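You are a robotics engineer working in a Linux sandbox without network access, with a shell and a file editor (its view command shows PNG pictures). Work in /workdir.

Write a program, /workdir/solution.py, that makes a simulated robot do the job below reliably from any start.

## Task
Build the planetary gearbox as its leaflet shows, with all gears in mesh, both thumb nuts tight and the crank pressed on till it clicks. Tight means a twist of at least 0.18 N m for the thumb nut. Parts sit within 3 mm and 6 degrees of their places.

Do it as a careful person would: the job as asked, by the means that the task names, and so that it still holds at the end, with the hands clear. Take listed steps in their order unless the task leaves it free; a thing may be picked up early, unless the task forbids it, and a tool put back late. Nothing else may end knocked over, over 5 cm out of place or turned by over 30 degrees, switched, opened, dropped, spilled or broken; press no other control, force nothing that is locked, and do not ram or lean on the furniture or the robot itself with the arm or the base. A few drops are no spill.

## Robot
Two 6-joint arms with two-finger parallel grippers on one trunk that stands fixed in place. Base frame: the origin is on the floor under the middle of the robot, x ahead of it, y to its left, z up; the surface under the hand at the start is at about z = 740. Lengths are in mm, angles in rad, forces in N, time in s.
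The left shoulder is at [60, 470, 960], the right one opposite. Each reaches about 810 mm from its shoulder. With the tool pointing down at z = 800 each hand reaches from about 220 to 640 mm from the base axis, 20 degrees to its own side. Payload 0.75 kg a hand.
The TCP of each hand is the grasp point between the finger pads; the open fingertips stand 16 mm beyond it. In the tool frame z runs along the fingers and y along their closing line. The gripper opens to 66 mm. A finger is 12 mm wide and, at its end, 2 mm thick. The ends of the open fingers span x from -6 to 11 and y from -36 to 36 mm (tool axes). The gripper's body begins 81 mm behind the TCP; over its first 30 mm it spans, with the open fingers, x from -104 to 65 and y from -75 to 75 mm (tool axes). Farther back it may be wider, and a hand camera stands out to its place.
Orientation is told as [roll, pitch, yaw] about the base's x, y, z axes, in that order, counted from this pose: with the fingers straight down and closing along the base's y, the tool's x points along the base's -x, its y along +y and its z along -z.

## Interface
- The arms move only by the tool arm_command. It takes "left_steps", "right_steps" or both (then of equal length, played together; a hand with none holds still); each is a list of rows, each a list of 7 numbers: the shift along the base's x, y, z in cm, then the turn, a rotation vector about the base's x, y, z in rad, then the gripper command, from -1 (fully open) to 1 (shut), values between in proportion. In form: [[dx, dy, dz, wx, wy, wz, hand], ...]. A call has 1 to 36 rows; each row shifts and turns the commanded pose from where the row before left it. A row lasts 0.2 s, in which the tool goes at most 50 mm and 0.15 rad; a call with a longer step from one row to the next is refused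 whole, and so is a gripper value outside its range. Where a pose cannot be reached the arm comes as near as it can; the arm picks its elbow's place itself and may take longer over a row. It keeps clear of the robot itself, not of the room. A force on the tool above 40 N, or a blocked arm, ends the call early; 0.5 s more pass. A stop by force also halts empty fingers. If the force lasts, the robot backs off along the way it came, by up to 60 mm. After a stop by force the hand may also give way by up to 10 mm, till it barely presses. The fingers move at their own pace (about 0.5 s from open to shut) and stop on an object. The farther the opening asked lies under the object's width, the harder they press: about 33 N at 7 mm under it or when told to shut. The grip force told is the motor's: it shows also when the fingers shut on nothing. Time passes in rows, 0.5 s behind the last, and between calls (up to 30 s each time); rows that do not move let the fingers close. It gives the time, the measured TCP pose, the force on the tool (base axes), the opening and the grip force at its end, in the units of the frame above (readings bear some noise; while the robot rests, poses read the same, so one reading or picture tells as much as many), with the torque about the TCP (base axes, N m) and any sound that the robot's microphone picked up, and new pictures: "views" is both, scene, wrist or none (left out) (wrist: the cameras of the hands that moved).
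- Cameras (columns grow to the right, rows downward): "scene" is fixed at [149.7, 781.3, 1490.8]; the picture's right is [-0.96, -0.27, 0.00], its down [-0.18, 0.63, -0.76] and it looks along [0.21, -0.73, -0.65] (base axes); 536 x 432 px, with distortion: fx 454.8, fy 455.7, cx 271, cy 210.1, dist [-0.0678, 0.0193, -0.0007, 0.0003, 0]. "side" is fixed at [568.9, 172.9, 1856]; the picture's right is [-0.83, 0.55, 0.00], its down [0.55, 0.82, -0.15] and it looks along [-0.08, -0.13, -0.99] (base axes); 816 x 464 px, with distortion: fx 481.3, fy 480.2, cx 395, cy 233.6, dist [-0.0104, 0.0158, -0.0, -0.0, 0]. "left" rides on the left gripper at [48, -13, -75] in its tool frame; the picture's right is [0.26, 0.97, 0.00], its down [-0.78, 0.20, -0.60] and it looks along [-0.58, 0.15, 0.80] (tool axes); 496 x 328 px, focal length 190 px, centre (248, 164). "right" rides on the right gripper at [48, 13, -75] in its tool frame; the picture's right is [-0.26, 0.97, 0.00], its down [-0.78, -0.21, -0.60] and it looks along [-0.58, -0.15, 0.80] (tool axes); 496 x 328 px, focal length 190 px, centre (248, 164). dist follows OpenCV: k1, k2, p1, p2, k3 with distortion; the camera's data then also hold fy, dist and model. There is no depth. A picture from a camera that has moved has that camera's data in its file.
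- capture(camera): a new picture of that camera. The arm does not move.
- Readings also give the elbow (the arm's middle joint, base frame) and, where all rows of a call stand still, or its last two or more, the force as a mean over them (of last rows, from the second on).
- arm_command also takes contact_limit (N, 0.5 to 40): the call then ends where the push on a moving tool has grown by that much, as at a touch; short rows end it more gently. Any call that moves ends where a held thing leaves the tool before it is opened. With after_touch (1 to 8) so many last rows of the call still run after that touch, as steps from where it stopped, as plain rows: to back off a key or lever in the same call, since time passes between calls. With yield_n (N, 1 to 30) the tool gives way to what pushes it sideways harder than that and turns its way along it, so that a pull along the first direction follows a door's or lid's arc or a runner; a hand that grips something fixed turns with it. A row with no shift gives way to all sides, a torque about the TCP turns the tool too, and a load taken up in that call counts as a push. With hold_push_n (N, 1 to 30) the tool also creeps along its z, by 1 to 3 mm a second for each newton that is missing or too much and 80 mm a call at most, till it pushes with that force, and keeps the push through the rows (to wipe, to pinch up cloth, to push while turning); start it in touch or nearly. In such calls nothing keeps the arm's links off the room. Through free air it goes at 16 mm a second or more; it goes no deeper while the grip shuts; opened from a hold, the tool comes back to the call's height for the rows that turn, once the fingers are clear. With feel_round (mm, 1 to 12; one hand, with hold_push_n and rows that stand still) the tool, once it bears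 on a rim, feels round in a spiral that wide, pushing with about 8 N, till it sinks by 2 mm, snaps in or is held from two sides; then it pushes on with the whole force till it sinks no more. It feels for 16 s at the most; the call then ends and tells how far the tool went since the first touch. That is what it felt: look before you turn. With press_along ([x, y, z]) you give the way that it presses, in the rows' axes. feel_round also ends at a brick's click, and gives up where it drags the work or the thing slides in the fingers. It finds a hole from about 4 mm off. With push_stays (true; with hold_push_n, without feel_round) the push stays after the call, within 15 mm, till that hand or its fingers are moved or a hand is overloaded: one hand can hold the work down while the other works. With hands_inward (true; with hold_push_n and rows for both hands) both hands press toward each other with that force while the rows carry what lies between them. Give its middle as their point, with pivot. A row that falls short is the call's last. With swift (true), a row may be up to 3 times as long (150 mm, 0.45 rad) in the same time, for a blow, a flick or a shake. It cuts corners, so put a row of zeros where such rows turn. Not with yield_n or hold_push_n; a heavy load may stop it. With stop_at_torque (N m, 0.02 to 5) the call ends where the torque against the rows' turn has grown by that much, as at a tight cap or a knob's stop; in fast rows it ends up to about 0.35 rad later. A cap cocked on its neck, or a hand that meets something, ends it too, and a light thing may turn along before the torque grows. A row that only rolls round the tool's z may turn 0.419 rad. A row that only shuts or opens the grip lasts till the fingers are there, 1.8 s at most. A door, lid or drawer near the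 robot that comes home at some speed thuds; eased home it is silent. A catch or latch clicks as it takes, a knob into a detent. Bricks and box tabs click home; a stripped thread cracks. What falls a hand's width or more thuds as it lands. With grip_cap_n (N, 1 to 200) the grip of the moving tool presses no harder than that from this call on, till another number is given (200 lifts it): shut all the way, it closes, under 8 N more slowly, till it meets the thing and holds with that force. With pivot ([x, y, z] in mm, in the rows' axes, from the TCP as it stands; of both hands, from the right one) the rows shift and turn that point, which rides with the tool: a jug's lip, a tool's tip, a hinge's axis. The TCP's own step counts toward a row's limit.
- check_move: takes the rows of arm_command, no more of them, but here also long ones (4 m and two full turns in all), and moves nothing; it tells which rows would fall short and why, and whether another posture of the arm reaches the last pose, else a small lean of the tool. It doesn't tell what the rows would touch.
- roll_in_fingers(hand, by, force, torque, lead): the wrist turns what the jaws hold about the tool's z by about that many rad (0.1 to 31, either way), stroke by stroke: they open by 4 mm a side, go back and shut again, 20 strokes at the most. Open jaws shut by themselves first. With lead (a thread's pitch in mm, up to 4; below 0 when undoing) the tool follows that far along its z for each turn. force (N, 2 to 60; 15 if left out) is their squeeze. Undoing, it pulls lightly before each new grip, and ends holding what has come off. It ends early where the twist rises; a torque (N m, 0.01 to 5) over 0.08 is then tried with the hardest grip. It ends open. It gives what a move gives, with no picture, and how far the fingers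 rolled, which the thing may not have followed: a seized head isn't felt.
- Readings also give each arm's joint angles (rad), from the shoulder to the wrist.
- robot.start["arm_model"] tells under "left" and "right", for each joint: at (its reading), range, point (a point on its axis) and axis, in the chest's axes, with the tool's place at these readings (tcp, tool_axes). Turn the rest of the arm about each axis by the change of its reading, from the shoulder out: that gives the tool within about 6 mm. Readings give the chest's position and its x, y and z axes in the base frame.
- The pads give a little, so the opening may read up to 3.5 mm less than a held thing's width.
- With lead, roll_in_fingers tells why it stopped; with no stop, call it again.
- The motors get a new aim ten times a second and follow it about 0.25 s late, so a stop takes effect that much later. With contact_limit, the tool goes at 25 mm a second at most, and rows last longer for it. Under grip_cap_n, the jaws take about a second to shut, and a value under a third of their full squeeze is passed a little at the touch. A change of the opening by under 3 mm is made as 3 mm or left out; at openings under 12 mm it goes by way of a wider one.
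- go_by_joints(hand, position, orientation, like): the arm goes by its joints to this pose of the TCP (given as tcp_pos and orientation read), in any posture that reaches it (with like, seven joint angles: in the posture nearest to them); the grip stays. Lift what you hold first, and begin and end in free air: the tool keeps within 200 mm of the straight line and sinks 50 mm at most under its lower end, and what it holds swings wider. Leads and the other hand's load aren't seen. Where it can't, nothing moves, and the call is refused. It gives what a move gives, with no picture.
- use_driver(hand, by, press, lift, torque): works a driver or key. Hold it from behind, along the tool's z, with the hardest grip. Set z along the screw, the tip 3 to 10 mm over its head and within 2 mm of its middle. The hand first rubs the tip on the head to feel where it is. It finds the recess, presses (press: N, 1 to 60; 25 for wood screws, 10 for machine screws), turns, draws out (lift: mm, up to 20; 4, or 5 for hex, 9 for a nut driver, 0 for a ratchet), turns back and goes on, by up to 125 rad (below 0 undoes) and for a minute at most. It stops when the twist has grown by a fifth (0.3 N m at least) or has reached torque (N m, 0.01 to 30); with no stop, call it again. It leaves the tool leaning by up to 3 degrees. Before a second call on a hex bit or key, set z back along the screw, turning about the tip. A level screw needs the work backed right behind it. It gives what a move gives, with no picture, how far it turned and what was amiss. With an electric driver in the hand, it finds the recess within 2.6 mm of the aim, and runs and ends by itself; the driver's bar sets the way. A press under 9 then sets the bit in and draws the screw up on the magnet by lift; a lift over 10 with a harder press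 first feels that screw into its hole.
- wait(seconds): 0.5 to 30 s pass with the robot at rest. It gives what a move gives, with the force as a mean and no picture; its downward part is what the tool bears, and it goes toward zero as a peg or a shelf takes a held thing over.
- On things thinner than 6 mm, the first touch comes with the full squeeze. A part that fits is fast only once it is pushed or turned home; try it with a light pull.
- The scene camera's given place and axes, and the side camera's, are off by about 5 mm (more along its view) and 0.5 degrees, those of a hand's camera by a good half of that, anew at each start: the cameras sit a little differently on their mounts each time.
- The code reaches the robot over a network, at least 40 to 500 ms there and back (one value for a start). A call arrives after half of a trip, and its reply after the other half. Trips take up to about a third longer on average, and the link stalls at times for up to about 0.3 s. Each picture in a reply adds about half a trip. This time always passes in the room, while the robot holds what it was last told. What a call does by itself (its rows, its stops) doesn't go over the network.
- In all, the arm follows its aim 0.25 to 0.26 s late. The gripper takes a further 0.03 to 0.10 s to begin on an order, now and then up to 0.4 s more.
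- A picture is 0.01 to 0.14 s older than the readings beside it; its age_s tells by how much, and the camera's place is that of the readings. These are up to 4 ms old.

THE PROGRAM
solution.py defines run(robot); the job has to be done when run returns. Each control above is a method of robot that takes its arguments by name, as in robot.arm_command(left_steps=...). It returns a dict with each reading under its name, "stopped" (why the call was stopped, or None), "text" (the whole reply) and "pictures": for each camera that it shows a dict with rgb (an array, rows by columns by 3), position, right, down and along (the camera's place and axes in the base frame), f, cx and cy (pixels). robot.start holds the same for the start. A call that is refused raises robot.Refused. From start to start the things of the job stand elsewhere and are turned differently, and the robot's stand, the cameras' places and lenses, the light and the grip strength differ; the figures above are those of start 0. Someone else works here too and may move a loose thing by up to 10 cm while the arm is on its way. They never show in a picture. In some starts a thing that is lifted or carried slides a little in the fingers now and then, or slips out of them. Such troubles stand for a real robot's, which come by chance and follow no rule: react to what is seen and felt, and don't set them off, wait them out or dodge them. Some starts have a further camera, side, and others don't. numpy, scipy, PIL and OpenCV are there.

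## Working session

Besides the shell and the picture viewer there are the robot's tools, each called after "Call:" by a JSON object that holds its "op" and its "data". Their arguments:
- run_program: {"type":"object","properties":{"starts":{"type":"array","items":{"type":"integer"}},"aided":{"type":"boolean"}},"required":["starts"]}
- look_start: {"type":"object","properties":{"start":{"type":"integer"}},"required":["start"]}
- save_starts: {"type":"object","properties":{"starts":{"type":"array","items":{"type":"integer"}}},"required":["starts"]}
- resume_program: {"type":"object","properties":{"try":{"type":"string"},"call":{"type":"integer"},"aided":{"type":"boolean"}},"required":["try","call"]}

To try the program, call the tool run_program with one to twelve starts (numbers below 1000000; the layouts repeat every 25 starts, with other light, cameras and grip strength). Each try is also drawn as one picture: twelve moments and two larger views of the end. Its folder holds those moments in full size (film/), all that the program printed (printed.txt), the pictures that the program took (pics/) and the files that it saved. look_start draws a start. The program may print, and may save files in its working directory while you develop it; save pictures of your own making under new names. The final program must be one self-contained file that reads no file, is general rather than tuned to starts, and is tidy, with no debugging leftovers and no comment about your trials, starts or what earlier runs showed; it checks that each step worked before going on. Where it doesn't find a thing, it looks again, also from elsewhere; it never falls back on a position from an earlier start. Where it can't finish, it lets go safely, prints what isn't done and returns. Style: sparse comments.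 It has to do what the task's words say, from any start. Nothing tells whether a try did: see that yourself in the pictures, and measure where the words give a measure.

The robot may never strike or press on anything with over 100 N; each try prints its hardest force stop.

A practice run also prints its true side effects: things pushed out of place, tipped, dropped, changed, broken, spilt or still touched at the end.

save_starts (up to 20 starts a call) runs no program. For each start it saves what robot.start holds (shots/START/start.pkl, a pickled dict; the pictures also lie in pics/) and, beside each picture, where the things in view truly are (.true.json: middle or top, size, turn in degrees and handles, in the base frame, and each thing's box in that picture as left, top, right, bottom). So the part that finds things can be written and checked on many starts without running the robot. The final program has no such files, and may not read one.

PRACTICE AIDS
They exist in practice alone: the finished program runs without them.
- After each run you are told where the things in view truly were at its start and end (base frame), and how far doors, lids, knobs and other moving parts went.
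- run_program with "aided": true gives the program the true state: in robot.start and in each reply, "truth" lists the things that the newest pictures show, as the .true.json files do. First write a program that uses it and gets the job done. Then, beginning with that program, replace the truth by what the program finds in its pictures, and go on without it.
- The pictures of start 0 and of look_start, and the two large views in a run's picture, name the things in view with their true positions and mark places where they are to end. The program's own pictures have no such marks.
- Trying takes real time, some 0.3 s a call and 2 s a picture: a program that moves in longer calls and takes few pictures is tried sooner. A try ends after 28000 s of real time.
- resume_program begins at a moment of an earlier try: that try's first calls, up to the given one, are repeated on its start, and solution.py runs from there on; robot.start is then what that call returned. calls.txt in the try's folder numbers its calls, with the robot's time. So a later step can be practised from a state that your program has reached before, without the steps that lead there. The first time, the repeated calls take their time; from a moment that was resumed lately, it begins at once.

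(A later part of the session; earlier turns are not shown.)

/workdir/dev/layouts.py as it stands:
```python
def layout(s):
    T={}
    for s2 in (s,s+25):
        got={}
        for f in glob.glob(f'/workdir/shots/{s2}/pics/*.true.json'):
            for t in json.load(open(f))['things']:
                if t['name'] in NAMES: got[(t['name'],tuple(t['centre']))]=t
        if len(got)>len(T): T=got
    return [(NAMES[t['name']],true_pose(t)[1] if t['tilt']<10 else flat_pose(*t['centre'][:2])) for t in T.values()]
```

```bash
cd /workdir; ls; wc -l src/*; cat dev/mk.sh; cat dev/dry.py
```

```text
__pycache__
dev
pics
runs
shots
solution.py
src
start0
   97 src/a_geom.py
  135 src/b_shape.py
   50 src/c_parts.py
  160 src/d_vision.py
  296 src/e_arm.py
  224 src/f_find.py
  385 src/g_bench.py
  458 src/h_job.py
 1805 total
#!/bin/bash
cd /workdir; cat src/[a-z]_*.py "$@" > solution.py; python3 -m py_compile solution.py && wc -l solution.py
exec(open('/workdir/dev/lib.py').read());exec(open('/workdir/dev/layouts.py').read())
st=pickle.load(open('/workdir/shots/0/start.pkl','rb'))
class Dry(Job):
    def pick(s,part,g):
        g.arm.held,g.arm.carried=part,inv(g.T);s.ev.append(f"{part.name[:2]}{g.arm.name[0].upper()}"+(f"{g.lean/DEG:.0f}" if g.lean else ''))
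    def put(s,arm,T,o): arm.held.T=T;arm.held=None;s.ev[-1]='('+s.ev[-1]+')'
    def inspect(s,*a): return True
    def move_base(s,g,goal): s.base.T=goal;s.ev.append(f"[base{g.arm.name[0]}{g.lean/DEG:.0f} {yaw_of(goal)/DEG:.0f}]")
    def fit(s,name,count=0):
        part,g=s.fetch(name);c,seat=s.best_seat(part,g.arm,g.T,g.width+5)
        part.seat,part.T=seat,s.base.T@seat;g.arm.held=None
        if c+g.cost>8: T=part.T@g.T;s.ev[-1]+=f'!{g.cost:.0f}+{c:.0f}(room{min(g.arm.room(T),g.arm.room(shifted(T,45*UP))):.2f})'
def crank_true(s):
    for s2 in (s,s+25):
        for f in glob.glob(f'/workdir/shots/{s2}/pics/*.true.json'):
            for t in json.load(open(f))['things']:
                if t['name']=='hand crank': return t
if __name__=='__main__':
  for k in map(int,sys.argv[1:]):
    B=Dry(Fake(st));B.ev=[];t0=time.time()
    for n,T in layout(k):
        if n=='crank':
            t=crank_true(k);F=flat_pose(*t['centre'][:2],yaw=t['yaw']*DEG)
            B.parts.append(Part(n,F@pose([-15,10,0]),2))
        else: B.parts.append(Part(n,T))
    rng=np.random.default_rng(k)
    for n in ('crank','nut'):
      while len(B.named(n))<COUNT[n]:
        F=flat_pose(rng.uniform(290,640),rng.uniform(-300,300),yaw=rng.uniform(0,6.3));p=Part(n,F,2*(n=='crank'))
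        if min(norm(q.points[::3,None,:2]-p.points[None,::9,:2],axis=2).min() for q in B.parts)>25 and not any(overlap(q.name,q.T,n,F) for q in B.parts): B.parts.append(p)
    B.leaflet=apply(flat_pose(735,0),[[0.55*z-3,y,z] for y in np.arange(-220,221,8) for z in np.arange(0,270,12)])
    P=np.vstack([p.points for p in B.parts]);B.put_area=np.array([[float(os.environ.get('EDGE',245)),P[:,1].min()-10],[640,P[:,1].max()+10]])
    try:
        B.bring_base()
        for n in ORDER:
            if B.loose(n): B.fit(n)
            else: B.ev.append('-'+n)
    except (Trouble,IndexError) as e: B.ev.append('FAIL '+str(e))
    print(k,len(B.parts),f'{time.time()-t0:.0f}s',' '.join(B.ev),flush=True)
```

```bash
cd /workdir; cat src/h_job*
```

```text
# ---------------------------------------------------------------- the job

ORDER = ["bearing", "green", "ring", *["planet"] * 3, "red", "ring", *["planet"] * 3, "sun", "bridge", "nut", "nut", "crank"]
# The height of each part's underside on the base, and how far above it the part first meets its guide.
SEAT = dict(bearing=[10], green=[19], ring=[31, 51], planet=[36] * 3 + [56] * 3, red=[36], sun=[56], bridge=[71], nut=[79, 79], crank=[81])
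ENTRY = dict(bearing=[55], green=[46], ring=[61, 41], planet=[15] * 6, red=[29], sun=[14], bridge=[21], nut=[13, 13], crank=[12])
# How far above its seat a part may be let go; the fingers take it as deep as they fit.
DROPS = dict(planet=(4, 5.5, 7, 8.5), nut=(6,), crank=(1,))
# No higher above its seat than this, any part is safely on its guide.
GUIDED = 9.0
# How far above its seat a part may seem to stand; a nut rests on its thread, the bearing shows poorly.
LEEWAY = dict(nut=10.5, bearing=20.0)
# How far the hand may end beside its aim with the part on its guide; a planet's carrier may turn.
ASIDE = dict(ring=2.8, bridge=2.8, nut=2.8, planet=7.0)
ON_STUDS = ("ring", "bridge", "nut")
STROKE = 2.85
# The twist to aim for, with a margin for its noisy reading.
TWIST = 0.3
# Small moves of the gearbox to try when it isn't seen at its place, the least first.
SHIFTS = [flat_pose(step * x, step * y, 0, step * turn / 90) for step, most in ((4.5, 1), (9, 6))
          for x, y, turn in sorted(itertools.product(range(-most, most + 1), repeat=3), key=norm)]


class Job(Bench):
    # ------------------------------------------------ bringing the base within reach of both arms

    @property
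    def home(self):
        return np.array([max(352.0, self.put_area[0, 0] + 80), 0.0])

    def home_cost(self, T):
        """Zero where both arms reach the post from above, and an arm with a nut on its side reaches both studs."""
        sides = {np.sign(nut.T[1, 3]) for nut in self.named("nut")} or {1}
        yaw = min(max(abs(wrap(yaw_of(T) - side * 35 * DEG, PI)) - 22 * DEG, 0) for side in sides)
        return max(norm(T[:2, 3] - self.home) - 15, 0) / 20 + yaw / (10 * DEG)

    @staticmethod
    def way(A, B, steps):
        turn = wrap(yaw_of(B) - yaw_of(A))
        return [flat_pose(*(A[:2, 3] + s * (B - A)[:2, 3]), yaw=yaw_of(A) + s * turn) for s in np.linspace(0, 1, steps)]

    def in_the_way(self, goal):
        way, found = self.way(self.base.T, goal, 9), []
        for part in self.loose():
            points = part.points[::5]
            gaps = [(np.abs(apply(inv(T), points)[:, :2]) - PLATE).max(1).min() for T in way]
            if (gaps < np.r_[0, 8, np.full(6, 14), 22]).any():
                found.append(part)
        return found

    def plan_base(self):
        """The next move of the base: its grasp, its goal and the parts that lie in the way."""
        base, plans = self.base, []
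        grasps = self.grasps(base, LEANS)
        for x, y, yaw in itertools.product((-6, 0, 6), (-7, 0, 7), np.arange(-170, 181, 10) * DEG):
            goal = flat_pose(*(self.home + [x, y]), yaw=yaw)
            turn = abs(wrap(yaw - yaw_of(base.T)))
            if turn < 100 * DEG:
                blockers, home = self.in_the_way(goal), self.home_cost(goal)
                plans.append((len(blockers) + 0.3 * turn + (home + 3) * (home > 0) + norm([x, y]) / 30, goal, blockers))
        for _, goal, blockers in sorted(plans, key=lambda plan: plan[0]):
            for grasp in grasps:
                if all(grasp.arm.room(shifted(T, 40 * UP) @ grasp.T) > 0.03 for T in self.way(base.T, goal, 5)[:0:-1]):
                    return grasp, goal, blockers
        raise Trouble("the base is out of reach")

    def bring_base(self):
        for _ in range(14):
            if self.home_cost(self.base.T) < 0.5:
                self.base.seat = np.eye(4)
                return
            self.base.seat = None
            grasp, goal, blockers = self.plan_base()
            if blockers:
                keep_out = [apply(T, self.base.shape.skin * [1.08, 1.1, 1]) for T in self.way(self.base.T, goal, 9)]
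                movable = [part for part in blockers if self.grasps(part, LEANS)] or blockers
                self.move_aside(movable[0], self.grasps, self.arms, keep_out)
            else:
                self.move_base(grasp, goal)
        raise Trouble("the base couldn't be brought within reach")

    def move_base(self, grasp, goal):
        """Carries the base by its post, just off the table."""
        base, arm = self.base, grasp.arm
        self.pick(base, grasp)
        lag, way = arm.lag.copy(), self.way(base.T, goal, 6)
        for T in way[:1] + way + [goal]:
            arm.go(shifted(T, 12 * UP) @ inv(arm.carried), pace=10)
        arm.lag = lag
        arm.go(goal @ inv(arm.carried), pace=3, free=False)
        base.T = on_table(arm.tool @ arm.carried)
        self.let_go(arm, grasp.opening, 70)
        if not self.inspect(arm, base):
            raise Trouble("the base isn't where it was put")

    # ------------------------------------------------ seats

    def seats(self, name):
        """The poses on the base that the next part of this kind may take."""
        level = len(self.built(name))
        z, turns = SEAT[name][level], np.arange(0, 360, 30) * DEG
        if name in ("ring", "bridge"):
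            return [flat_pose(0, 0, z, yaw) for yaw in (0, PI)]
        if name == "nut":
            far = np.sign(self.base.T[0, 0])
            return [flat_pose((-far if level else far) * STUD_X, 0, z, yaw) for yaw in turns]
        if name in ("red", "sun"):
            carrier = self.built("green" if name == "red" else "red")[0]
            return [flat_pose(0, 0, z, 4 * yaw_of(carrier.seat) + yaw) for yaw in turns]
        if name == "planet":
            carrier = self.built("green" if level < 3 else "red")[0]
            pins = apply(flat_pose(0, 0, z, yaw_of(carrier.seat)), PINS)
            free = [pin for pin in pins if all(norm(p.seat[:3, 3] - pin) > 15 for p in self.built(name))]
            return [flat_pose(*pin, 15 * DEG - 2 * heading(pin) + yaw) for pin in free for yaw in turns]
        return [flat_pose(0, 0, z, yaw) for yaw in turns]

    def best_seat(self, part, arm, hold, opening):
        """The cost and the pose of the handiest seat for a part with the tool at hold."""
        others = self.obstacles(self.base.middle, [part])
        drop = DROPS.get(part.name, [0])[-1]
        rise = ENTRY[part.name][len(self.built(part.name))] + 25 - drop
        return min(((self.reach_cost(arm, self.base.T @ shifted(seat, drop * UP) @ hold, opening, others, rise, 0.2), seat)
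                    for seat in self.seats(part.name)), key=lambda pair: pair[0])

    def takers(self, part):
        """The arms that could seat this part."""
        upright = Part(part.name, part.footing)
        grasps = [Grasp(arm, upright, middle, closing + flip, width, 0)
                  for arm in self.arms for middle, closing, width in holds(part.name, 0) for flip in (0, PI)]
        return [arm for arm in self.arms
                if any(self.best_seat(part, arm, g.T, g.width + 5)[0] < np.inf for g in grasps if g.arm is arm)] or self.arms

    def plan_fit(self, parts):
        """The best way to take one of these parts straight to its seat: the part and its grasp, or None."""
        plans = []
        for part in parts:
            grasps = [] if part.rest else self.grasps(part)
            for arm in self.arms:
                for grasp in [g for g in grasps if g.arm is arm][:1 if PERIOD[part.name] < 1 else 12]:
                    plans.append((grasp.cost + self.best_seat(part, arm, grasp.T, grasp.width + 5)[0], part, grasp))
        cost, *plan = min(plans, key=lambda plan: plan[0], default=[np.inf])
        return plan if cost < np.inf else None

    def fetch(self, name):
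        """Takes a part of this kind in a grasp that can seat it, after moving or turning it where need be."""
        for _ in range(5):
            parts = self.loose(name)
            if not parts:
                raise Trouble(f"the {name} wasn't found")
            plan = self.plan_fit(parts)
            if plan:
                self.pick(*plan)
                return plan
            part = min(parts, key=lambda p: min((g.cost for g in self.grasps(p, LEANS)), default=np.inf))
            if not part.rest:
                self.move_aside(part, lambda p: self.plan_fit([p]), self.takers(part))
            elif self.tipping_grasps(part):
                self.tip_up(part)
            else:
                self.move_aside(part, self.tipping_grasps, self.arms)
        raise Trouble(f"the {name} can't be taken to its seat")

    def tipping_grasps(self, part):
        return [g for g in self.grasps(part, (-44, -36, -29, 38, 29, 21)) if g.T[2, 2] < -0.3 and abs(g.T[0, 1]) > 0.9]

    def tip_up(self, part):
        """Turns the crank from its side onto its underside."""
        side = np.sign(RESTS[part.name][part.rest][2, 1])
        tips = [side * a * DEG for a in (0, 9, 18, 27)]
        grasp, T = self.plan_move(part, self.tipping_grasps(part), lambda p: self.plan_fit([p]), self.takers(part), tips=tips)
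        self.pick(part, grasp)
        self.put(grasp.arm, T)
        part.lay(on_table(part.T), 0)
        if not self.inspect(grasp.arm, part):
            raise Trouble("the crank didn't stand up")

    # ------------------------------------------------ fitting

    def place_gearbox(self, T):
        for part in self.built():
            part.T = T @ part.seat

    def match_gearbox(self, pic, T, reaches=(7, 4, 2), turn=0.1):
        """The fit of the base and of what is fixed to it, near the pose T."""
        back = inv(pic.eye)
        level = back @ flat_pose(*T[:3, 3], yaw_of(T))
        fixed = [part for part in self.built() if part.done and part.name in ("base", "ring", "bridge")]
        screens = [(part.shape, level @ part.seat) for part in self.built() if part not in fixed]
        screens += [(part.shape, back @ part.T) for part in [pic.arm.held] if part]
        return fit_pose(pic, [(part.shape, part.seat) for part in fixed], level, [6, 6, 2, 0.008, 0.008, turn], screens, reaches)

    def find_gearbox(self, pic, guesses, tries):
        """Places the gearbox by the picture, trying ever farther round the guesses while nothing fits well."""
        fit = max((self.match_gearbox(pic, T, (5, 3, 2)) for T in guesses), key=lambda fit: fit.score)
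        least = max(fit.score + 0.08, 0.33)
        for k, (shift, T) in enumerate(itertools.islice(itertools.product(SHIFTS, guesses), tries)):
            if fit.score > (0.47 if k < 60 else 0.36):
                break
            other = self.match_gearbox(pic, T @ shift)
            if other.score > max(least, fit.score):
                fit = max(other, self.match_gearbox(pic, pic.eye @ other.T), key=lambda fit: fit.score)
        if fit.score < 0.3:
            raise Trouble("the base isn't where it was")
        self.place_gearbox(pic.eye @ fit.T)

    def refind_gearbox(self):
        """Looks for the gearbox from farther off."""
        was = self.base.T
        pic = self.scan(self.handiest_arm(pose(was[:3, 3] + 100 * UP, DOWN)), [self.base.middle])[0]
        plates = [T for T, _, _ in candidates(pic, "base", np.clip([was[:2, 3] - 150, was[:2, 3] + 150], *AREA))]
        self.find_gearbox(pic, [was] + [flat_pose(*T[:2, 3], yaw=yaw_of(was) + wrap(yaw_of(T) - yaw_of(was), PI)) for T in plates], 1500)

    def locate(self, arm, guesses=(), keep_turn=False):
        """Refits the gearbox, the turn of its top stage and the held part. Gives the picture."""
        pic = arm.look()
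        if arm.held:
            self.check_hold(arm, pic)
        if keep_turn:
            self.place_gearbox(pic.eye @ self.match_gearbox(pic, self.base.T, (5, 3, 2), 0.001).T)
        else:
            self.find_gearbox(pic, [self.base.T, *guesses], 300)
        if self.built("green") and not self.built("sun"):
            self.match_stage(pic)
        return pic

    def match_stage(self, pic):
        """Finds how far the top carrier has turned; its planets roll along in their ring."""
        carrier = (self.built("red") or self.built("green"))[0]
        stage = [carrier] + [planet for planet in self.built("planet") if planet.seat[2, 3] > carrier.seat[2, 3] + 5]
        back = inv(pic.eye)
        screens = [(p.shape, back @ p.T) for p in self.built() + [pic.arm.held] if p and p not in stage]

        def seats(turn):
            return [flat_pose(0, 0, 0, turn) @ p.seat @ flat_pose(0, 0, 0, 0 if p is carrier else -3 * turn) for p in stage]
        scores = {turn: fit_pose(pic, [(p.shape, seat) for p, seat in zip(stage, seats(turn))], back @ self.base.T,
                                 [0.3, 0.3, 0.3, 0.003, 0.003, 0.001], screens, (2,)).score for turn in np.arange(-9, 10) * DEG}
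        turn = max(scores, key=scores.get)
        if scores[turn] > 0.3:
            for part, seat in zip(stage, seats(turn)):
                part.seat = seat
            self.place_gearbox(self.base.T)

    def nearest_seat(self, name, seat):
        return min(self.seats(name), key=lambda other: norm(offset(seat, other) * [1, 1, 1, 30, 30, 30]))

    def line_up(self, part, grasp):
        """Brings the held part just over its guide. Gives its seat.
        The bridge hides the studs there, so it is first held across them to see how the base is turned."""
        arm, entry = grasp.arm, ENTRY[part.name][len(self.built(part.name))]
        seat = self.best_seat(part, arm, inv(arm.carried), grasp.width + 5)[1]

        def target(height):
            return shifted(self.base.T @ seat, (entry + height) * UP) @ inv(arm.carried)
        self.latest = part, grasp, seat, inv(self.base.T) @ target(0)
        askew = -0.6 * np.sign(arm.side * arm.solve(target(25))[5]) if part.name == "bridge" else 0
        self.travel(arm, self.aloft(arm, target(25) @ pose(R=rot_z(askew)), TABLE + 125))
        for k, (height, across) in enumerate(((14, 1.5), (4.5, 0.8), (4.5, 0.5))):
            self.locate(arm, keep_turn=bool(k and askew))
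            seat = self.nearest_seat(part.name, seat)
            if arm.room(target(height)) < -0.1 or target(height)[2, 2] > -np.cos(13 * DEG):
                raise Trouble(f"the {part.name} has turned too far in the fingers")
            arm.descend(target(height), across, 2)
        return seat

    def insert(self, part, grasp):
        """Lowers the held part to its seat, feeling for the way where it catches. Gives that seat.
        What goes on the studs is rather lined up anew, since it would drag the base along."""
        arm = grasp.arm
        for tries in range(8):
            seat = self.line_up(part, grasp)
            others = self.obstacles(self.base.middle, [part])
            for drop in DROPS.get(part.name, [0]):
                T = self.base.T @ shifted(seat, drop * UP) @ inv(arm.carried)
                if hand_gap(T, grasp.width + 5, others) > 0.5:
                    break
            slack = min(4, GUIDED - drop)
            if self.lower(arm, T) > slack and (part.name in ON_STUDS and tries < 4 or not arm.feel()):
                continue
            miss = arm.miss(T)
            if -miss[2] < slack and norm(miss[:2]) < ASIDE.get(part.name, 4.5):
                if miss[2] > 2 and hand_gap(shifted(T, -miss[2] * UP), grasp.width + 5, others) < 0.5:
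                    arm.go(shifted(arm.tool, (miss[2] - 1) * UP), pace=3, free=False)
                return seat
        raise Trouble(f"the {part.name} doesn't go in")

    def is_seated(self, arm, part):
        """Looks whether a built part stands on its seat."""
        pic = self.locate(arm)
        back = inv(pic.eye)
        screens = [(shape, back @ T) for shape, T in self.screens(part.middle, [part])]
        fits = {z: fit_pose(pic, [(part.shape, np.eye(4))], back @ shifted(part.T, z * UP), [0.7, 0.7, 4, 0.03, 0.03, 0.15], screens, (5, 3, 2))
                for z in (0, 6, 13)}
        fit = fits[max(fits, key=lambda z: fits[z].score - 0.004 * z)]
        off = offset(part.T, pic.eye @ fit.T)
        return fit.score > 0.33 and norm(off[:2]) < 2.8 and off[2] < LEEWAY.get(part.name, 4.5)

    def set_in(self, part, grasp):
        """Lets the held part go on its seat, and lifts the hand to where it sees the gearbox."""
        part.seat = self.insert(part, grasp)
        part.T = self.base.T @ part.seat
        self.latest = part, grasp, part.seat, inv(self.base.T) @ grasp.arm.tool
        self.let_go(grasp.arm, grasp.width + 5, 115 - part.seat[2, 3])

    def come_back(self):
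        """Goes over the latest part again; it isn't on the table, so it is still on the gearbox."""
        part, grasp, seat, left_at = self.latest
        part.seat, part.T = seat, self.base.T @ seat
        self.parts.append(part)
        self.use(grasp.arm)
        grasp.arm.set_opening(grasp.width + 5)
        self.travel(grasp.arm, self.aloft(grasp.arm, self.base.T @ left_at, TABLE + 140))

    def fit(self, name):
        """Puts a part of this kind on its seat, and takes it up again if it isn't seen there."""
        if len(self.built()) < 2:
            self.bring_base()
        if self.latest and not self.latest[0].done and len(self.named(name)) < COUNT[name]:
            self.come_back()
        else:
            self.set_in(*self.fetch(name))
        for _ in range(3):
            part, grasp, _, left_at = self.latest
            if self.is_seated(grasp.arm, part):
                return part
            grasp.arm.descend(self.base.T @ left_at, 1.0, tries=3)
            self.close_on(part, grasp)
            part.seat = None
            self.set_in(part, grasp)
        raise Trouble(f"the {name} doesn't stay on its seat")

    def build(self, name):
        part = self.fit(name)
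        if name == "crank":
            self.press_on()
        part.done = True

    # ------------------------------------------------ nuts and crank

    def handiest_arm(self, T):
        arm = max(self.arms, key=lambda arm: min(arm.room(arm.rolled(shifted(T, z * UP), 0)) for z in (0, 25)) + 0.1 * (arm is self.active))
        self.use(arm)
        return arm

    def screw_down(self):
        """Turns the latest nut down its stud, stroke by stroke, till it is tight."""
        nut = self.latest[0]

        def over_nut(height):
            return pose(apply(self.base.T, [*nut.seat[:2, 3], 86 + TIP + height]), DOWN)
        arm, drags, peaks, stopped, guesses = self.handiest_arm(over_nut(0)), [], [], None, []
        arm.set_opening(39)
        self.travel(arm, arm.rolled(over_nut(25), 0))
        self.locate(arm)
        for _ in range(22):
            arm.go(arm.rolled(over_nut(4), -STROKE))
            drags.append(-arm.twist)
            self.locate(arm, guesses)
            arm.descend(arm.rolled(over_nut(0), -STROKE), 0.7, 1.5)
            arm.rest(arm.rolled(over_nut(0), -STROKE))
            arm.open_to(0)
            if abs(arm.width - 24.5) > 4:
                self.let_go(arm, 39)
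                raise Trouble("the nut wasn't gripped")
            if stopped:
                peaks.append(self.tighten(arm, np.mean(drags)))
                guesses = [turned(self.base.T, -a * DEG * UP, nut.T[:3, 3]) for a in (7, 14, 21, 28, 35)]
                if max(peaks) > max(TWIST - 0.02 * len(peaks), 0.21):
                    self.let_go(arm, 39, 20)
                    self.locate(arm, guesses)
                    return
            if not stopped or peaks[-1] < 0.06:
                stopped = arm.roll(STROKE - arm.side * arm.q[5], still=0, stop_at_torque=0.12)
            self.let_go(arm, 39, 4)
        raise Trouble("the nut doesn't get tight")

    @staticmethod
    def tighten(arm, drag):
        """Turns on in small steps while the twist grows, bearing down so that the base stays put.
        Gives the most twist that the nut took."""
        arm.rest(push=9)
        twists, means = [], [0.0]
        for step in range(60):
            arm.roll(0.03)
            twists.append(arm.twist - drag)
            means.append(sum(twists[-4:]) / 4)
            if means[-1] > TWIST or step > np.argmax(means) + 8:
                break
        return max(means)

    def press_on(self):
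        """Presses on the crank's hub with a fingertip on either side of the shaft, till it clicks."""
        crank, grasp = self.latest[:2]
        arm = grasp.arm

        def over_hub(height):
            return shifted(crank.T @ grasp.T, (9 + height) * UP)
        arm.set_opening(17)
        self.travel(arm, over_hub(20))
        for height in (8, 4, 3):
            self.locate(arm)
            arm.descend(over_hub(height), 0.5, 1.5)
        arm.clicked = False
        self.lower(arm, over_hub(0))
        for push in range(8, 44, 3):
            if arm.clicked or arm.rest(over_hub(0), push):
                break
        arm.rest(over_hub(0))
        arm.go(over_hub(30), pace=10)
        if not arm.clicked:
            raise Trouble("the crank didn't click")

    # ------------------------------------------------ the whole job

    def free_hands(self):
        for arm in self.arms:
            if arm.held and arm.width > 3:
                self.put(arm, arm.taken_from)
            arm.held = None

    def recover(self):
        """Frees the hands and looks at everything anew."""
        self.free_hands()
        if len(self.built()) > 1:
            self.refind_gearbox()
        self.search()

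    def attempt(self, step):
        for tries in range(7):
            try:
                if tries:
                    self.recover()
                return step()
            except (Trouble, self.robot.Refused) as error:
                trouble = error
        raise Trouble(trouble)

    def retire(self):
        for action in (self.free_hands, *(functools.partial(self.park, arm) for arm in self.arms)):
            try:
                action()
            except (Trouble, self.robot.Refused) as trouble:
                print(f"While clearing the hands: {trouble}.")


def run(robot):
    job = Job(robot)
    to_do = [("finding the parts", job.survey), ("placing the base", job.bring_base)]
    for name in ORDER:
        to_do += [(f"the {name}", functools.partial(job.build, name))] + [("tightening the nut", job.screw_down)] * (name == "nut")
    try:
        while to_do:
            job.attempt(to_do[0][1])
            del to_do[0]
    except Trouble as trouble:
        print(f"Stopped because {trouble}. Not done: {', '.join(what for what, _ in to_do)}.")
    job.retire()
```

```bash
cd /workdir; cat src/g_bench.py
```

```text
# ---------------------------------------------------------------- the bench

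LEANS = (0, 12, -12, 22, -22, 29, -29, 35, -35, 40, -40, 44, -44, -48)


class Part:
    """A part with its pose T. Once it is built in, seat is its pose on the base."""

    def __init__(self, name, footing, rest=0):
        self.name, self.shape, self.seat, self.done = name, SHAPES[name], None, name == "base"
        self.lay(footing, rest)

    def lay(self, footing, rest):
        self.T, self.rest = footing @ RESTS[self.name][rest], rest

    @property
    def footing(self):
        return self.T @ inv(RESTS[self.name][self.rest])

    @property
    def middle(self):
        return apply(self.T, (self.shape.low + self.shape.high) / 2)

    @property
    def points(self):
        return apply(self.T, self.shape.skin)


def holds(name, rest):
    """Where the fingertips can take a part: their middle, the closing direction and the width."""
    if name == "ring":
        return [(polar(48.6, a) + 5 * UP, a, 11.5) for a in np.arange(5, 360, 10) * DEG if abs(np.sin(a)) > 0.7]
    if name in CARRIERS:
        height = 13.2 if name == "green" else 15.8
        return [(polar(10.6, a) + height * UP, a, 53.2) for a in np.arange(3) * 2 * PI / 3]
    if name == "bridge":
        return [(np.array([x, 0, 1.5]), PI / 2, 36.0) for x in (0, -20, 20)]
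    if name == "crank" and rest:
        side = RESTS[name][rest][1, 2]
        return [(np.array([15.1, 5 * side, 3]), 0.0, 54.0), (np.array([0, 6 * side, 4]), PI / 2, 12.0)]
    if name == "crank":
        return [(np.array([0, 0, 3.5]), PI / 2, 24.0)]
    height, width = dict(base=(40, 10), bearing=(1.5, 24), planet=(7, 33), sun=(16.5, 18), nut=(4, 25))[name]
    return [(height * UP, a, width) for a in np.arange(15, 180, 30 if name == "planet" else 15) * DEG]


def spare_holds(name):
    """Holds that are only good for moving a part on the table: a carrier's pins."""
    pins = PINS if name in CARRIERS else ()
    return [(pin + (SHAPES[name].high[2] - 10) * UP, a, 10.0) for pin in pins for a in np.arange(0, 180, 20) * DEG]


class Grasp:
    """A way to hold a part; T is the tool's pose in the part's frame."""

    def __init__(self, arm, part, middle, closing, width, lean):
        rise = 4 * np.cos(lean) + 5.25 * abs(np.sin(lean))
        pads = pose(middle + rise * UP, rot_z(closing - PI / 2) @ DOWN @ rot_y(lean))
        self.T = inv(RESTS[part.name][part.rest]) @ pads @ pose([0 if part.name == "nut" and not lean else -2.6, 0, 4 - TIP])
        self.arm, self.width, self.lean, self.cost = arm, width, lean, 0.0
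        self.opening = min(width + 14, OPEN)


class Bench:
    """What is on the table, and how to look at it, pick it up and put it down."""

    def __init__(self, robot):
        self.robot = robot
        self.arms = [Arm(robot, name) for name in ("left", "right")]
        self.parts, self.groups, self.leaflet = [], [], np.zeros((0, 3))
        self.active, self.put_area, self.sweeps = None, None, 0
        # The part that was last taken to the gearbox, its grasp, its seat and the tool's pose on the base.
        self.latest = None

    def named(self, name):
        return [part for part in self.parts if part.name == name]

    @property
    def base(self):
        bases = self.named("base")
        if not bases:
            raise Trouble("the base wasn't found")
        return bases[0]

    def built(self, name=None):
        return [part for part in self.parts if part.seat is not None and name in (None, part.name)]

    def loose(self, name=None):
        return [part for part in self.parts if part.seat is None and part.name != "base" and name in (None, part.name)]

    def obstacles(self, near, without=(), within=190.0):
        points = np.vstack([self.leaflet] + [part.points for part in self.parts if part not in without])
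        return points[norm(points[:, :2] - near[:2], axis=1) < within]

    def screens(self, near, without=()):
        return [(p.shape, p.T) for p in self.parts if p not in without and norm(p.middle - near) < 130]

    # ------------------------------------------------ getting about

    def use(self, arm):
        """Only one arm works at a time; the other waits at its side."""
        if self.active not in (None, arm):
            self.park(self.active)
        self.active = arm

    def park(self, arm):
        self.travel(arm, pose([300, -450 * arm.side, 940], DOWN))

    def aloft(self, arm, T, height):
        T = shifted(T, UP * max(height - T[2, 3], 0))
        for _ in range(40):
            if not arm.too_far(T) and T[0, 3] < 610:
                break
            T = shifted(T, 6 * unit((arm.shoulder - T[:3, 3]) * [1, 1, 0]))
        return T

    def travel(self, arm, T, **options):
        """Goes to T over everything on the way."""
        a, b = arm.tool[:3, 3], T[:3, 3]
        hang, spread = TIP + 4, 60.0
        if arm.held:
            hang = max(hang, a[2] - apply(arm.tool @ arm.carried, arm.held.shape.skin)[:, 2].min())
            spread = max(spread, norm(apply(arm.carried, arm.held.shape.skin)[:, :2], axis=1).max())
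        points = np.vstack([p.points for p in self.parts if p is not arm.held] + [[*a[:2], TABLE + 25]])
        along = np.clip((points - a)[:, :2] @ (b - a)[:2] / max(norm((b - a)[:2]) ** 2, 1), 0, 1)
        beside = norm((points - a - along[:, None] * (b - a))[:, :2], axis=1)
        height = points[beside < spread + 60, 2].max() + hang + 14
        for _ in range(6):
            start, end = (arm.solve(self.aloft(arm, U, height)) for U in (arm.tool, T))
            way = [(q, arm.tool_at(q)) for q in arm.straight(start, end, np.linspace(0, 1, 14)[1:-1])]
            if all(arm.deck_gap(q) > 6 and hand_gap(U, OPEN, self.obstacles(U[:3, 3], [arm.held])) > 6 for q, U in way):
                break
            height += 15
        stopped = arm.go(self.aloft(arm, arm.tool, height), self.aloft(arm, T, height), T, **options)
        if stopped:
            raise Trouble(f"the {arm.name} arm was stopped on its way: {stopped}")

    # ------------------------------------------------ looking

    def scan(self, arm, points, distance=270.0):
        self.use(arm)
        arm.set_opening(OPEN)
        pics = []
        for k, point in enumerate(points):
            T = arm.viewpoint(point, distance, arm.side * (0.6 if k % 2 else 0.16), max(point[0] - 480, 0) * 0.002)
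            if T is not None:
                self.travel(arm, T)
                pics.append(arm.look())
        return pics

    def sweep(self):
        pics, shift = [], (0, 45, -45)[self.sweeps % 3]
        self.sweeps += 1
        for arm in self.arms:
            rows = [(x, 410) for x in range(290, 700, 100)] + [(x, 90) for x in range(690, 200, -100)]
            pics += self.scan(arm, [np.array([x - abs(shift) / 2, shift - arm.side * y - 20, TABLE]) for x, y in rows])
        return pics

    def survey(self):
        """Finds all parts, the leaflet and the usable table, and calibrates the arms on the parts."""
        for arm in self.arms:
            self.use(arm)
            arm.open_to(OPEN)
            self.park(arm)
            arm.find_mount([self.robot.start["pictures"][arm.name], arm.look().shot])
        pics = self.search(calibrated=False)
        ys = np.vstack([self.base.points] + [part.points for part in self.parts])[:, 1]
        self.put_area = np.array([[max(find_edge(pics), 245), ys.min() - 10], [640, ys.max() + 10]])
        sheet = find_leaflet(pics)
        ys = np.arange(-LEAFLET_HALF - 8, LEAFLET_HALF + 9, 8) if sheet is not None else np.arange(-400, 401, 8)
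        face = [[0.55 * z - 3, y, z] for y in ys for z in np.arange(0, 270, 12)]
        self.leaflet = apply(flat_pose(680, 0) if sheet is None else sheet, face)

    def search(self, calibrated=True):
        """Looks all over the table for the parts that aren't built in, from new places while some are missing."""
        built = self.built() if len(self.built()) > 1 else []
        done = [part for part in built if part.done]
        wanted = {name: n - sum(part.name == name for part in done) for name, n in COUNT.items()}
        names, pics, sightings = [name for name in wanted if wanted[name]], [], []
        for _ in range(3):
            new = self.sweep()
            for pic in new if built else ():
                pic.hide(np.vstack([part.points for part in built]))
            if not pics and not calibrated:
                rough = [seen for pic in new for seen in detect(pic, names, 10)]
                for gate in (35, 18):
                    calibrate(self.arms, choose(gather(rough, gate), wanted))
            pics += new
            sightings += [seen for pic in new for seen in detect(pic, names, 3)]
            groups = choose(gather(sightings, 14), wanted)
            footings = calibrate(self.arms, groups + self.groups)
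            if len(groups) == sum(wanted.values()):
                break
        self.parts = done + [Part(g[0].name, footing, g[0].rest) for g, footing in zip(groups, footings)]
        self.groups += groups
        return pics

    def inspect(self, arm, part, doubt=2.0):
        """Looks for a loose part where it is thought to be, and notes where it is."""
        pic, screens = arm.look(), self.screens(part.middle, [part])
        doubt = 0.25 if part.name == "bearing" else doubt
        seen = max((sight(pic, part.name, part.footing, part.rest, doubt, reaches, screens) for reaches in ((3, 2), (8, 4, 2))),
                   key=lambda s: s.fit.score)
        if seen.fit.score < 0.42 or seen.fit.share < 0.3:
            return None
        part.lay(seen.T, seen.rest)
        return seen

    # ------------------------------------------------ picking and putting

    def reach_cost(self, arm, T, opening, others, rise=45.0, least=1.5):
        """How awkward it is to bring the hand down to T; infinite where it can't be done."""
        room = min(arm.room(T), arm.room(shifted(T, rise * UP)))
        gap = min(hand_gap(T, opening, others), hand_gap(shifted(T, 45 * UP), OPEN, others)) if room > 0.02 else 0
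        return 12 / (gap + 1.5 - least) + 0.1 / room + 0.3 * abs(arm.solve(T)[5]) if gap > least else np.inf

    def grasps(self, part, leans=(0,)):
        """The feasible grasps of a loose part, the best first."""
        others, own, found = self.obstacles(part.middle, [part]), part.points, []
        places = holds(part.name, part.rest) + (spare_holds(part.name) if leans == LEANS else [])
        for arm, (middle, closing, width), flip, lean in itertools.product(self.arms, places, (0, PI), leans):
            grasp = Grasp(arm, part, middle, closing + flip, width, lean * DEG)
            T = part.T @ grasp.T
            grasp.cost = self.reach_cost(arm, T, grasp.opening, others) + abs(lean) / 15 + 0.04 * norm(middle[:2])
            if grasp.cost < np.inf and hand_gap(T, grasp.opening, own) > 0.5:
                found.append(grasp)
        return sorted(found, key=lambda grasp: grasp.cost)

    def pick(self, part, grasp):
        """Closes the fingers on the part."""
        arm, planned = grasp.arm, part.T
        self.use(arm)
        arm.set_opening(OPEN)
        self.travel(arm, shifted(part.T @ grasp.T, 45 * UP))
        seen = [self.inspect(arm, part)]
        if not seen[0] or norm(offset(planned, part.T)[:3]) > 15:
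            raise Trouble(f"the {part.name} isn't where it was")
        arm.set_opening(grasp.opening)
        for k, height in enumerate((16, 0, 0)):
            target = shifted(self.levelled(part, planned) @ grasp.T, height * UP)
            if k == 2 and norm(arm.miss(target)[:2]) < 1.8:
                break
            arm.descend(target, *((0.8, 1.0) if height == 0 else (1.2, 2.5)))
            seen.append(self.inspect(arm, part, 1.0))
        if part.name != "bearing":
            self.groups.append([s for s in seen if s])
        arm.taken_from = self.levelled(part, planned)
        self.close_on(part, grasp)
        arm.carried = arm.gripped = inv(arm.tool) @ arm.taken_from
        arm.carried[1, 3] = inv(grasp.T)[1, 3]

    def close_on(self, part, grasp):
        """Shuts the fingers, and once more a little higher if they catch something wider."""
        arm = grasp.arm
        arm.open_to(0)
        if arm.width > grasp.width + 5:
            arm.open_to(grasp.opening)
            arm.descend(shifted(arm.tool, 1.6 * UP), 0.8, 0.6)
            arm.open_to(0)
        if abs(arm.width - grasp.width) > 5:
            self.let_go(arm, grasp.opening)
            raise Trouble(f"the {part.name} wasn't gripped")
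        arm.held, arm.grasp = part, grasp

    def levelled(self, part, like):
        """The part's pose, lying flat and turned as much like the given pose as its symmetry allows."""
        footing, rest = part.footing, RESTS[part.name][part.rest]
        yaw = yaw_of(like @ inv(rest))
        yaw += wrap(yaw_of(footing) - yaw, PERIOD[part.name] or 1e-9)
        return flat_pose(*footing[:3, 3], yaw) @ rest

    def let_go(self, arm, opening, rise=45.0):
        """Opens the fingers, from higher up if they are hemmed in, and lifts the hand."""
        arm.rest()
        for _ in range(3):
            arm.open_to(opening)
            if arm.width > opening - 2.5:
                break
            arm.open_to(0)
            arm.go(shifted(arm.tool, 3.5 * UP), free=False)
        arm.held = None
        arm.go(self.aloft(arm, arm.tool, arm.tool[2, 3] + rise), pace=15)

    def check_hold(self, arm, pic):
        """Refits the held part in the fingers, where it may have slid or swung."""
        part, pads = arm.held, pose([2.6, 0, TIP - 4])
        if arm.width < 3:
            arm.held = None
            raise Trouble(f"the {part.name} slipped out of the fingers")
        held, T = [(part.shape, inv(pads) @ arm.gripped)], inv(arm.mount) @ pads
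        fit = fit_pose(pic, held, T, [1, 1, 1, 0.01, 0.01, 0.04], reaches=(5, 3, 2))
        slid = max((fit_pose(pic, held, nudged(T, [x, 0, z, 0, swing, 0]), [4, 1, 4, 0.02, 0.15, 0.05], prior=T)
                    for x, z, swing in ((0, 0, 0), (-3, 0, 0), (3, 0, 0), (0, 4, 0), (0, 0, 0.2), (0, 0, -0.2))), key=lambda f: f.score)
        if slid.score > max(fit.score + 0.1, 0.4):
            arm.carried = arm.gripped = arm.mount @ slid.T @ held[0][1]
        elif fit.score > 0.3:
            arm.carried = arm.mount @ fit.T @ held[0][1]
        part.T = arm.tool @ arm.carried

    def lower(self, arm, T):
        """Lowers the tool to T in short steps, and tells how far above it something stopped it."""
        while True:
            height = max(-arm.miss(T)[2] - 8, -2.5)
            arm.go(shifted(T, height * UP), pace=4, free=False)
            if height < -2 or -arm.miss(T)[2] > height + 4.5:
                return -arm.miss(T)[2]

    def put(self, arm, T):
        """Puts the held part down on the table, at the pose T unless it has slid in the fingers."""
        part, tool = arm.held, T @ arm.grasp.T
        self.travel(arm, shifted(tool, 25 * UP))
        self.check_hold(arm, arm.look())
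        lowest = min(apply(tool @ arm.carried, part.shape.skin)[:, 2].min(), apply(tool, [2.6, 0, TIP])[2])
        if self.lower(arm, shifted(tool, (TABLE - lowest) * UP)) > 12:
            raise Trouble(f"the {part.name} can't be put down there")
        part.T = arm.tool @ arm.carried
        self.let_go(arm, arm.grasp.opening)

    def spots(self, part, keep_out, rest, takers):
        """Footings at which the part would lie clear of everything and near one of these arms, and their costs."""
        free = np.zeros(((AREA[1] - AREA[0]) / GRID).astype(int), np.uint8)

        def cell(P):
            return tuple(np.moveaxis(np.clip(((P[..., :2] - AREA[0]) / GRID).astype(int), 0, np.array(free.shape) - 1), -1, 0))
        (x0, x1), (y0, y1) = cell(self.put_area)
        free[x0:x1, y0:y1] = 1
        for P in [self.leaflet[self.leaflet[:, 2] < TABLE + 130], *keep_out] + [p.points for p in self.parts if p is not part]:
            cv2.fillConvexPoly(free, cv2.convexHull(np.int32(np.c_[cell(P)[::-1]])), 0)
        away = cv2.distanceTransform(free, cv2.DIST_L2, 3) * GRID
        outline = apply(RESTS[part.name][rest], part.shape.skin) * [1, 1, 0]
        outline = outline[np.unique((outline / 8).round(), axis=0, return_index=True)[1]]
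        grid = np.array(list(itertools.product(*(np.arange(a, b, 15) for a, b in self.put_area.T))))
        far = np.min([norm(grid - arm.shoulder[:2], axis=1) for arm in takers], 0)
        effort = norm(grid - part.T[:2, 3], axis=1) / 300 + np.maximum(far - 530, 0) / 25
        found = []
        for yaw in yaw_of(part.footing) + np.arange(0, 360, 20) * DEG:
            clear = away[cell(grid[:, None] + (outline @ rot_z(yaw).T)[:, :2])].min(1)
            cost = effort + 40 / np.clip(clear, 1, 45) + 0.3 * abs(wrap(yaw - yaw_of(part.footing)))
            found += [(cost[k], flat_pose(*grid[k], yaw=yaw)) for k in np.flatnonzero((clear > 14) & (far < 610))]
        found.sort(key=lambda pair: pair[0])
        return np.reshape([footing for _, footing in found], (-1, 4, 4)), [cost for cost, _ in found]

    def plan_move(self, part, grasps, serves, takers, keep_out=(), tips=()):
        """A grasp and a pose to put the part down in, if possible one that serves what comes next.
        With tips it is to stand up there, short of upright by one of these angles."""
        rest, plans = 0 if tips else part.rest, []
        footings, costs = self.spots(part, keep_out, rest, takers)
        for grasp in {(g.arm, g.lean): g for g in grasps[::-1]}.values():
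            arm = grasp.arm
            for extra, way in [(5 * abs(tip), self.tipped(part, grasp, tip)) for tip in tips] or [(0, RESTS[part.name][rest])]:
                tools, taken = footings @ way @ grasp.T, []
                near = np.flatnonzero(norm(tools[:, :3, 3] - 200 * tools[:, :3, 2] - arm.shoulder, axis=1) < 600)
                for k in np.r_[near[:60], near[60::len(near) // 100 + 1]]:
                    T = tools[k]
                    if len(taken) < 4 and all(norm(T - U) > 25 for U in taken) and arm.room(T) > 0.02:
                        cost = self.reach_cost(arm, T, grasp.opening, self.obstacles(T[:3, 3], [part]))
                        if cost < np.inf:
                            plans.append((grasp.cost + costs[k] + extra + cost, grasp, footings[k], footings[k] @ way))
                            taken.append(T)
        if not plans:
            raise Trouble(f"there is no way to move the {part.name}")
        plans.sort(key=lambda plan: plan[0])
        was = part.T, part.rest
        for _, grasp, footing, T in plans[:40] + plans[:1]:
            part.lay(footing, rest)
            if serves(part):
                break
        part.T, part.rest = was
        return grasp, T

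    @staticmethod
    def tipped(part, grasp, tip):
        """The part's pose over its footing when it is tipped about its x and rests on an edge or a fingertip."""
        T = pose(R=rot([tip, 0, 0]))
        lowest = np.vstack([part.shape.skin, apply(grasp.T, [[-2.5, 0, TIP], [8, 0, TIP]])])
        return shifted(T, -UP * apply(T, lowest)[:, 2].min())

    def move_aside(self, part, serves, takers, keep_out=()):
        grasp, T = self.plan_move(part, self.grasps(part, LEANS), serves, takers, keep_out)
        self.pick(part, grasp)
        self.put(grasp.arm, T)
        part.lay(on_table(part.footing), part.rest)
        self.inspect(grasp.arm, part)
```

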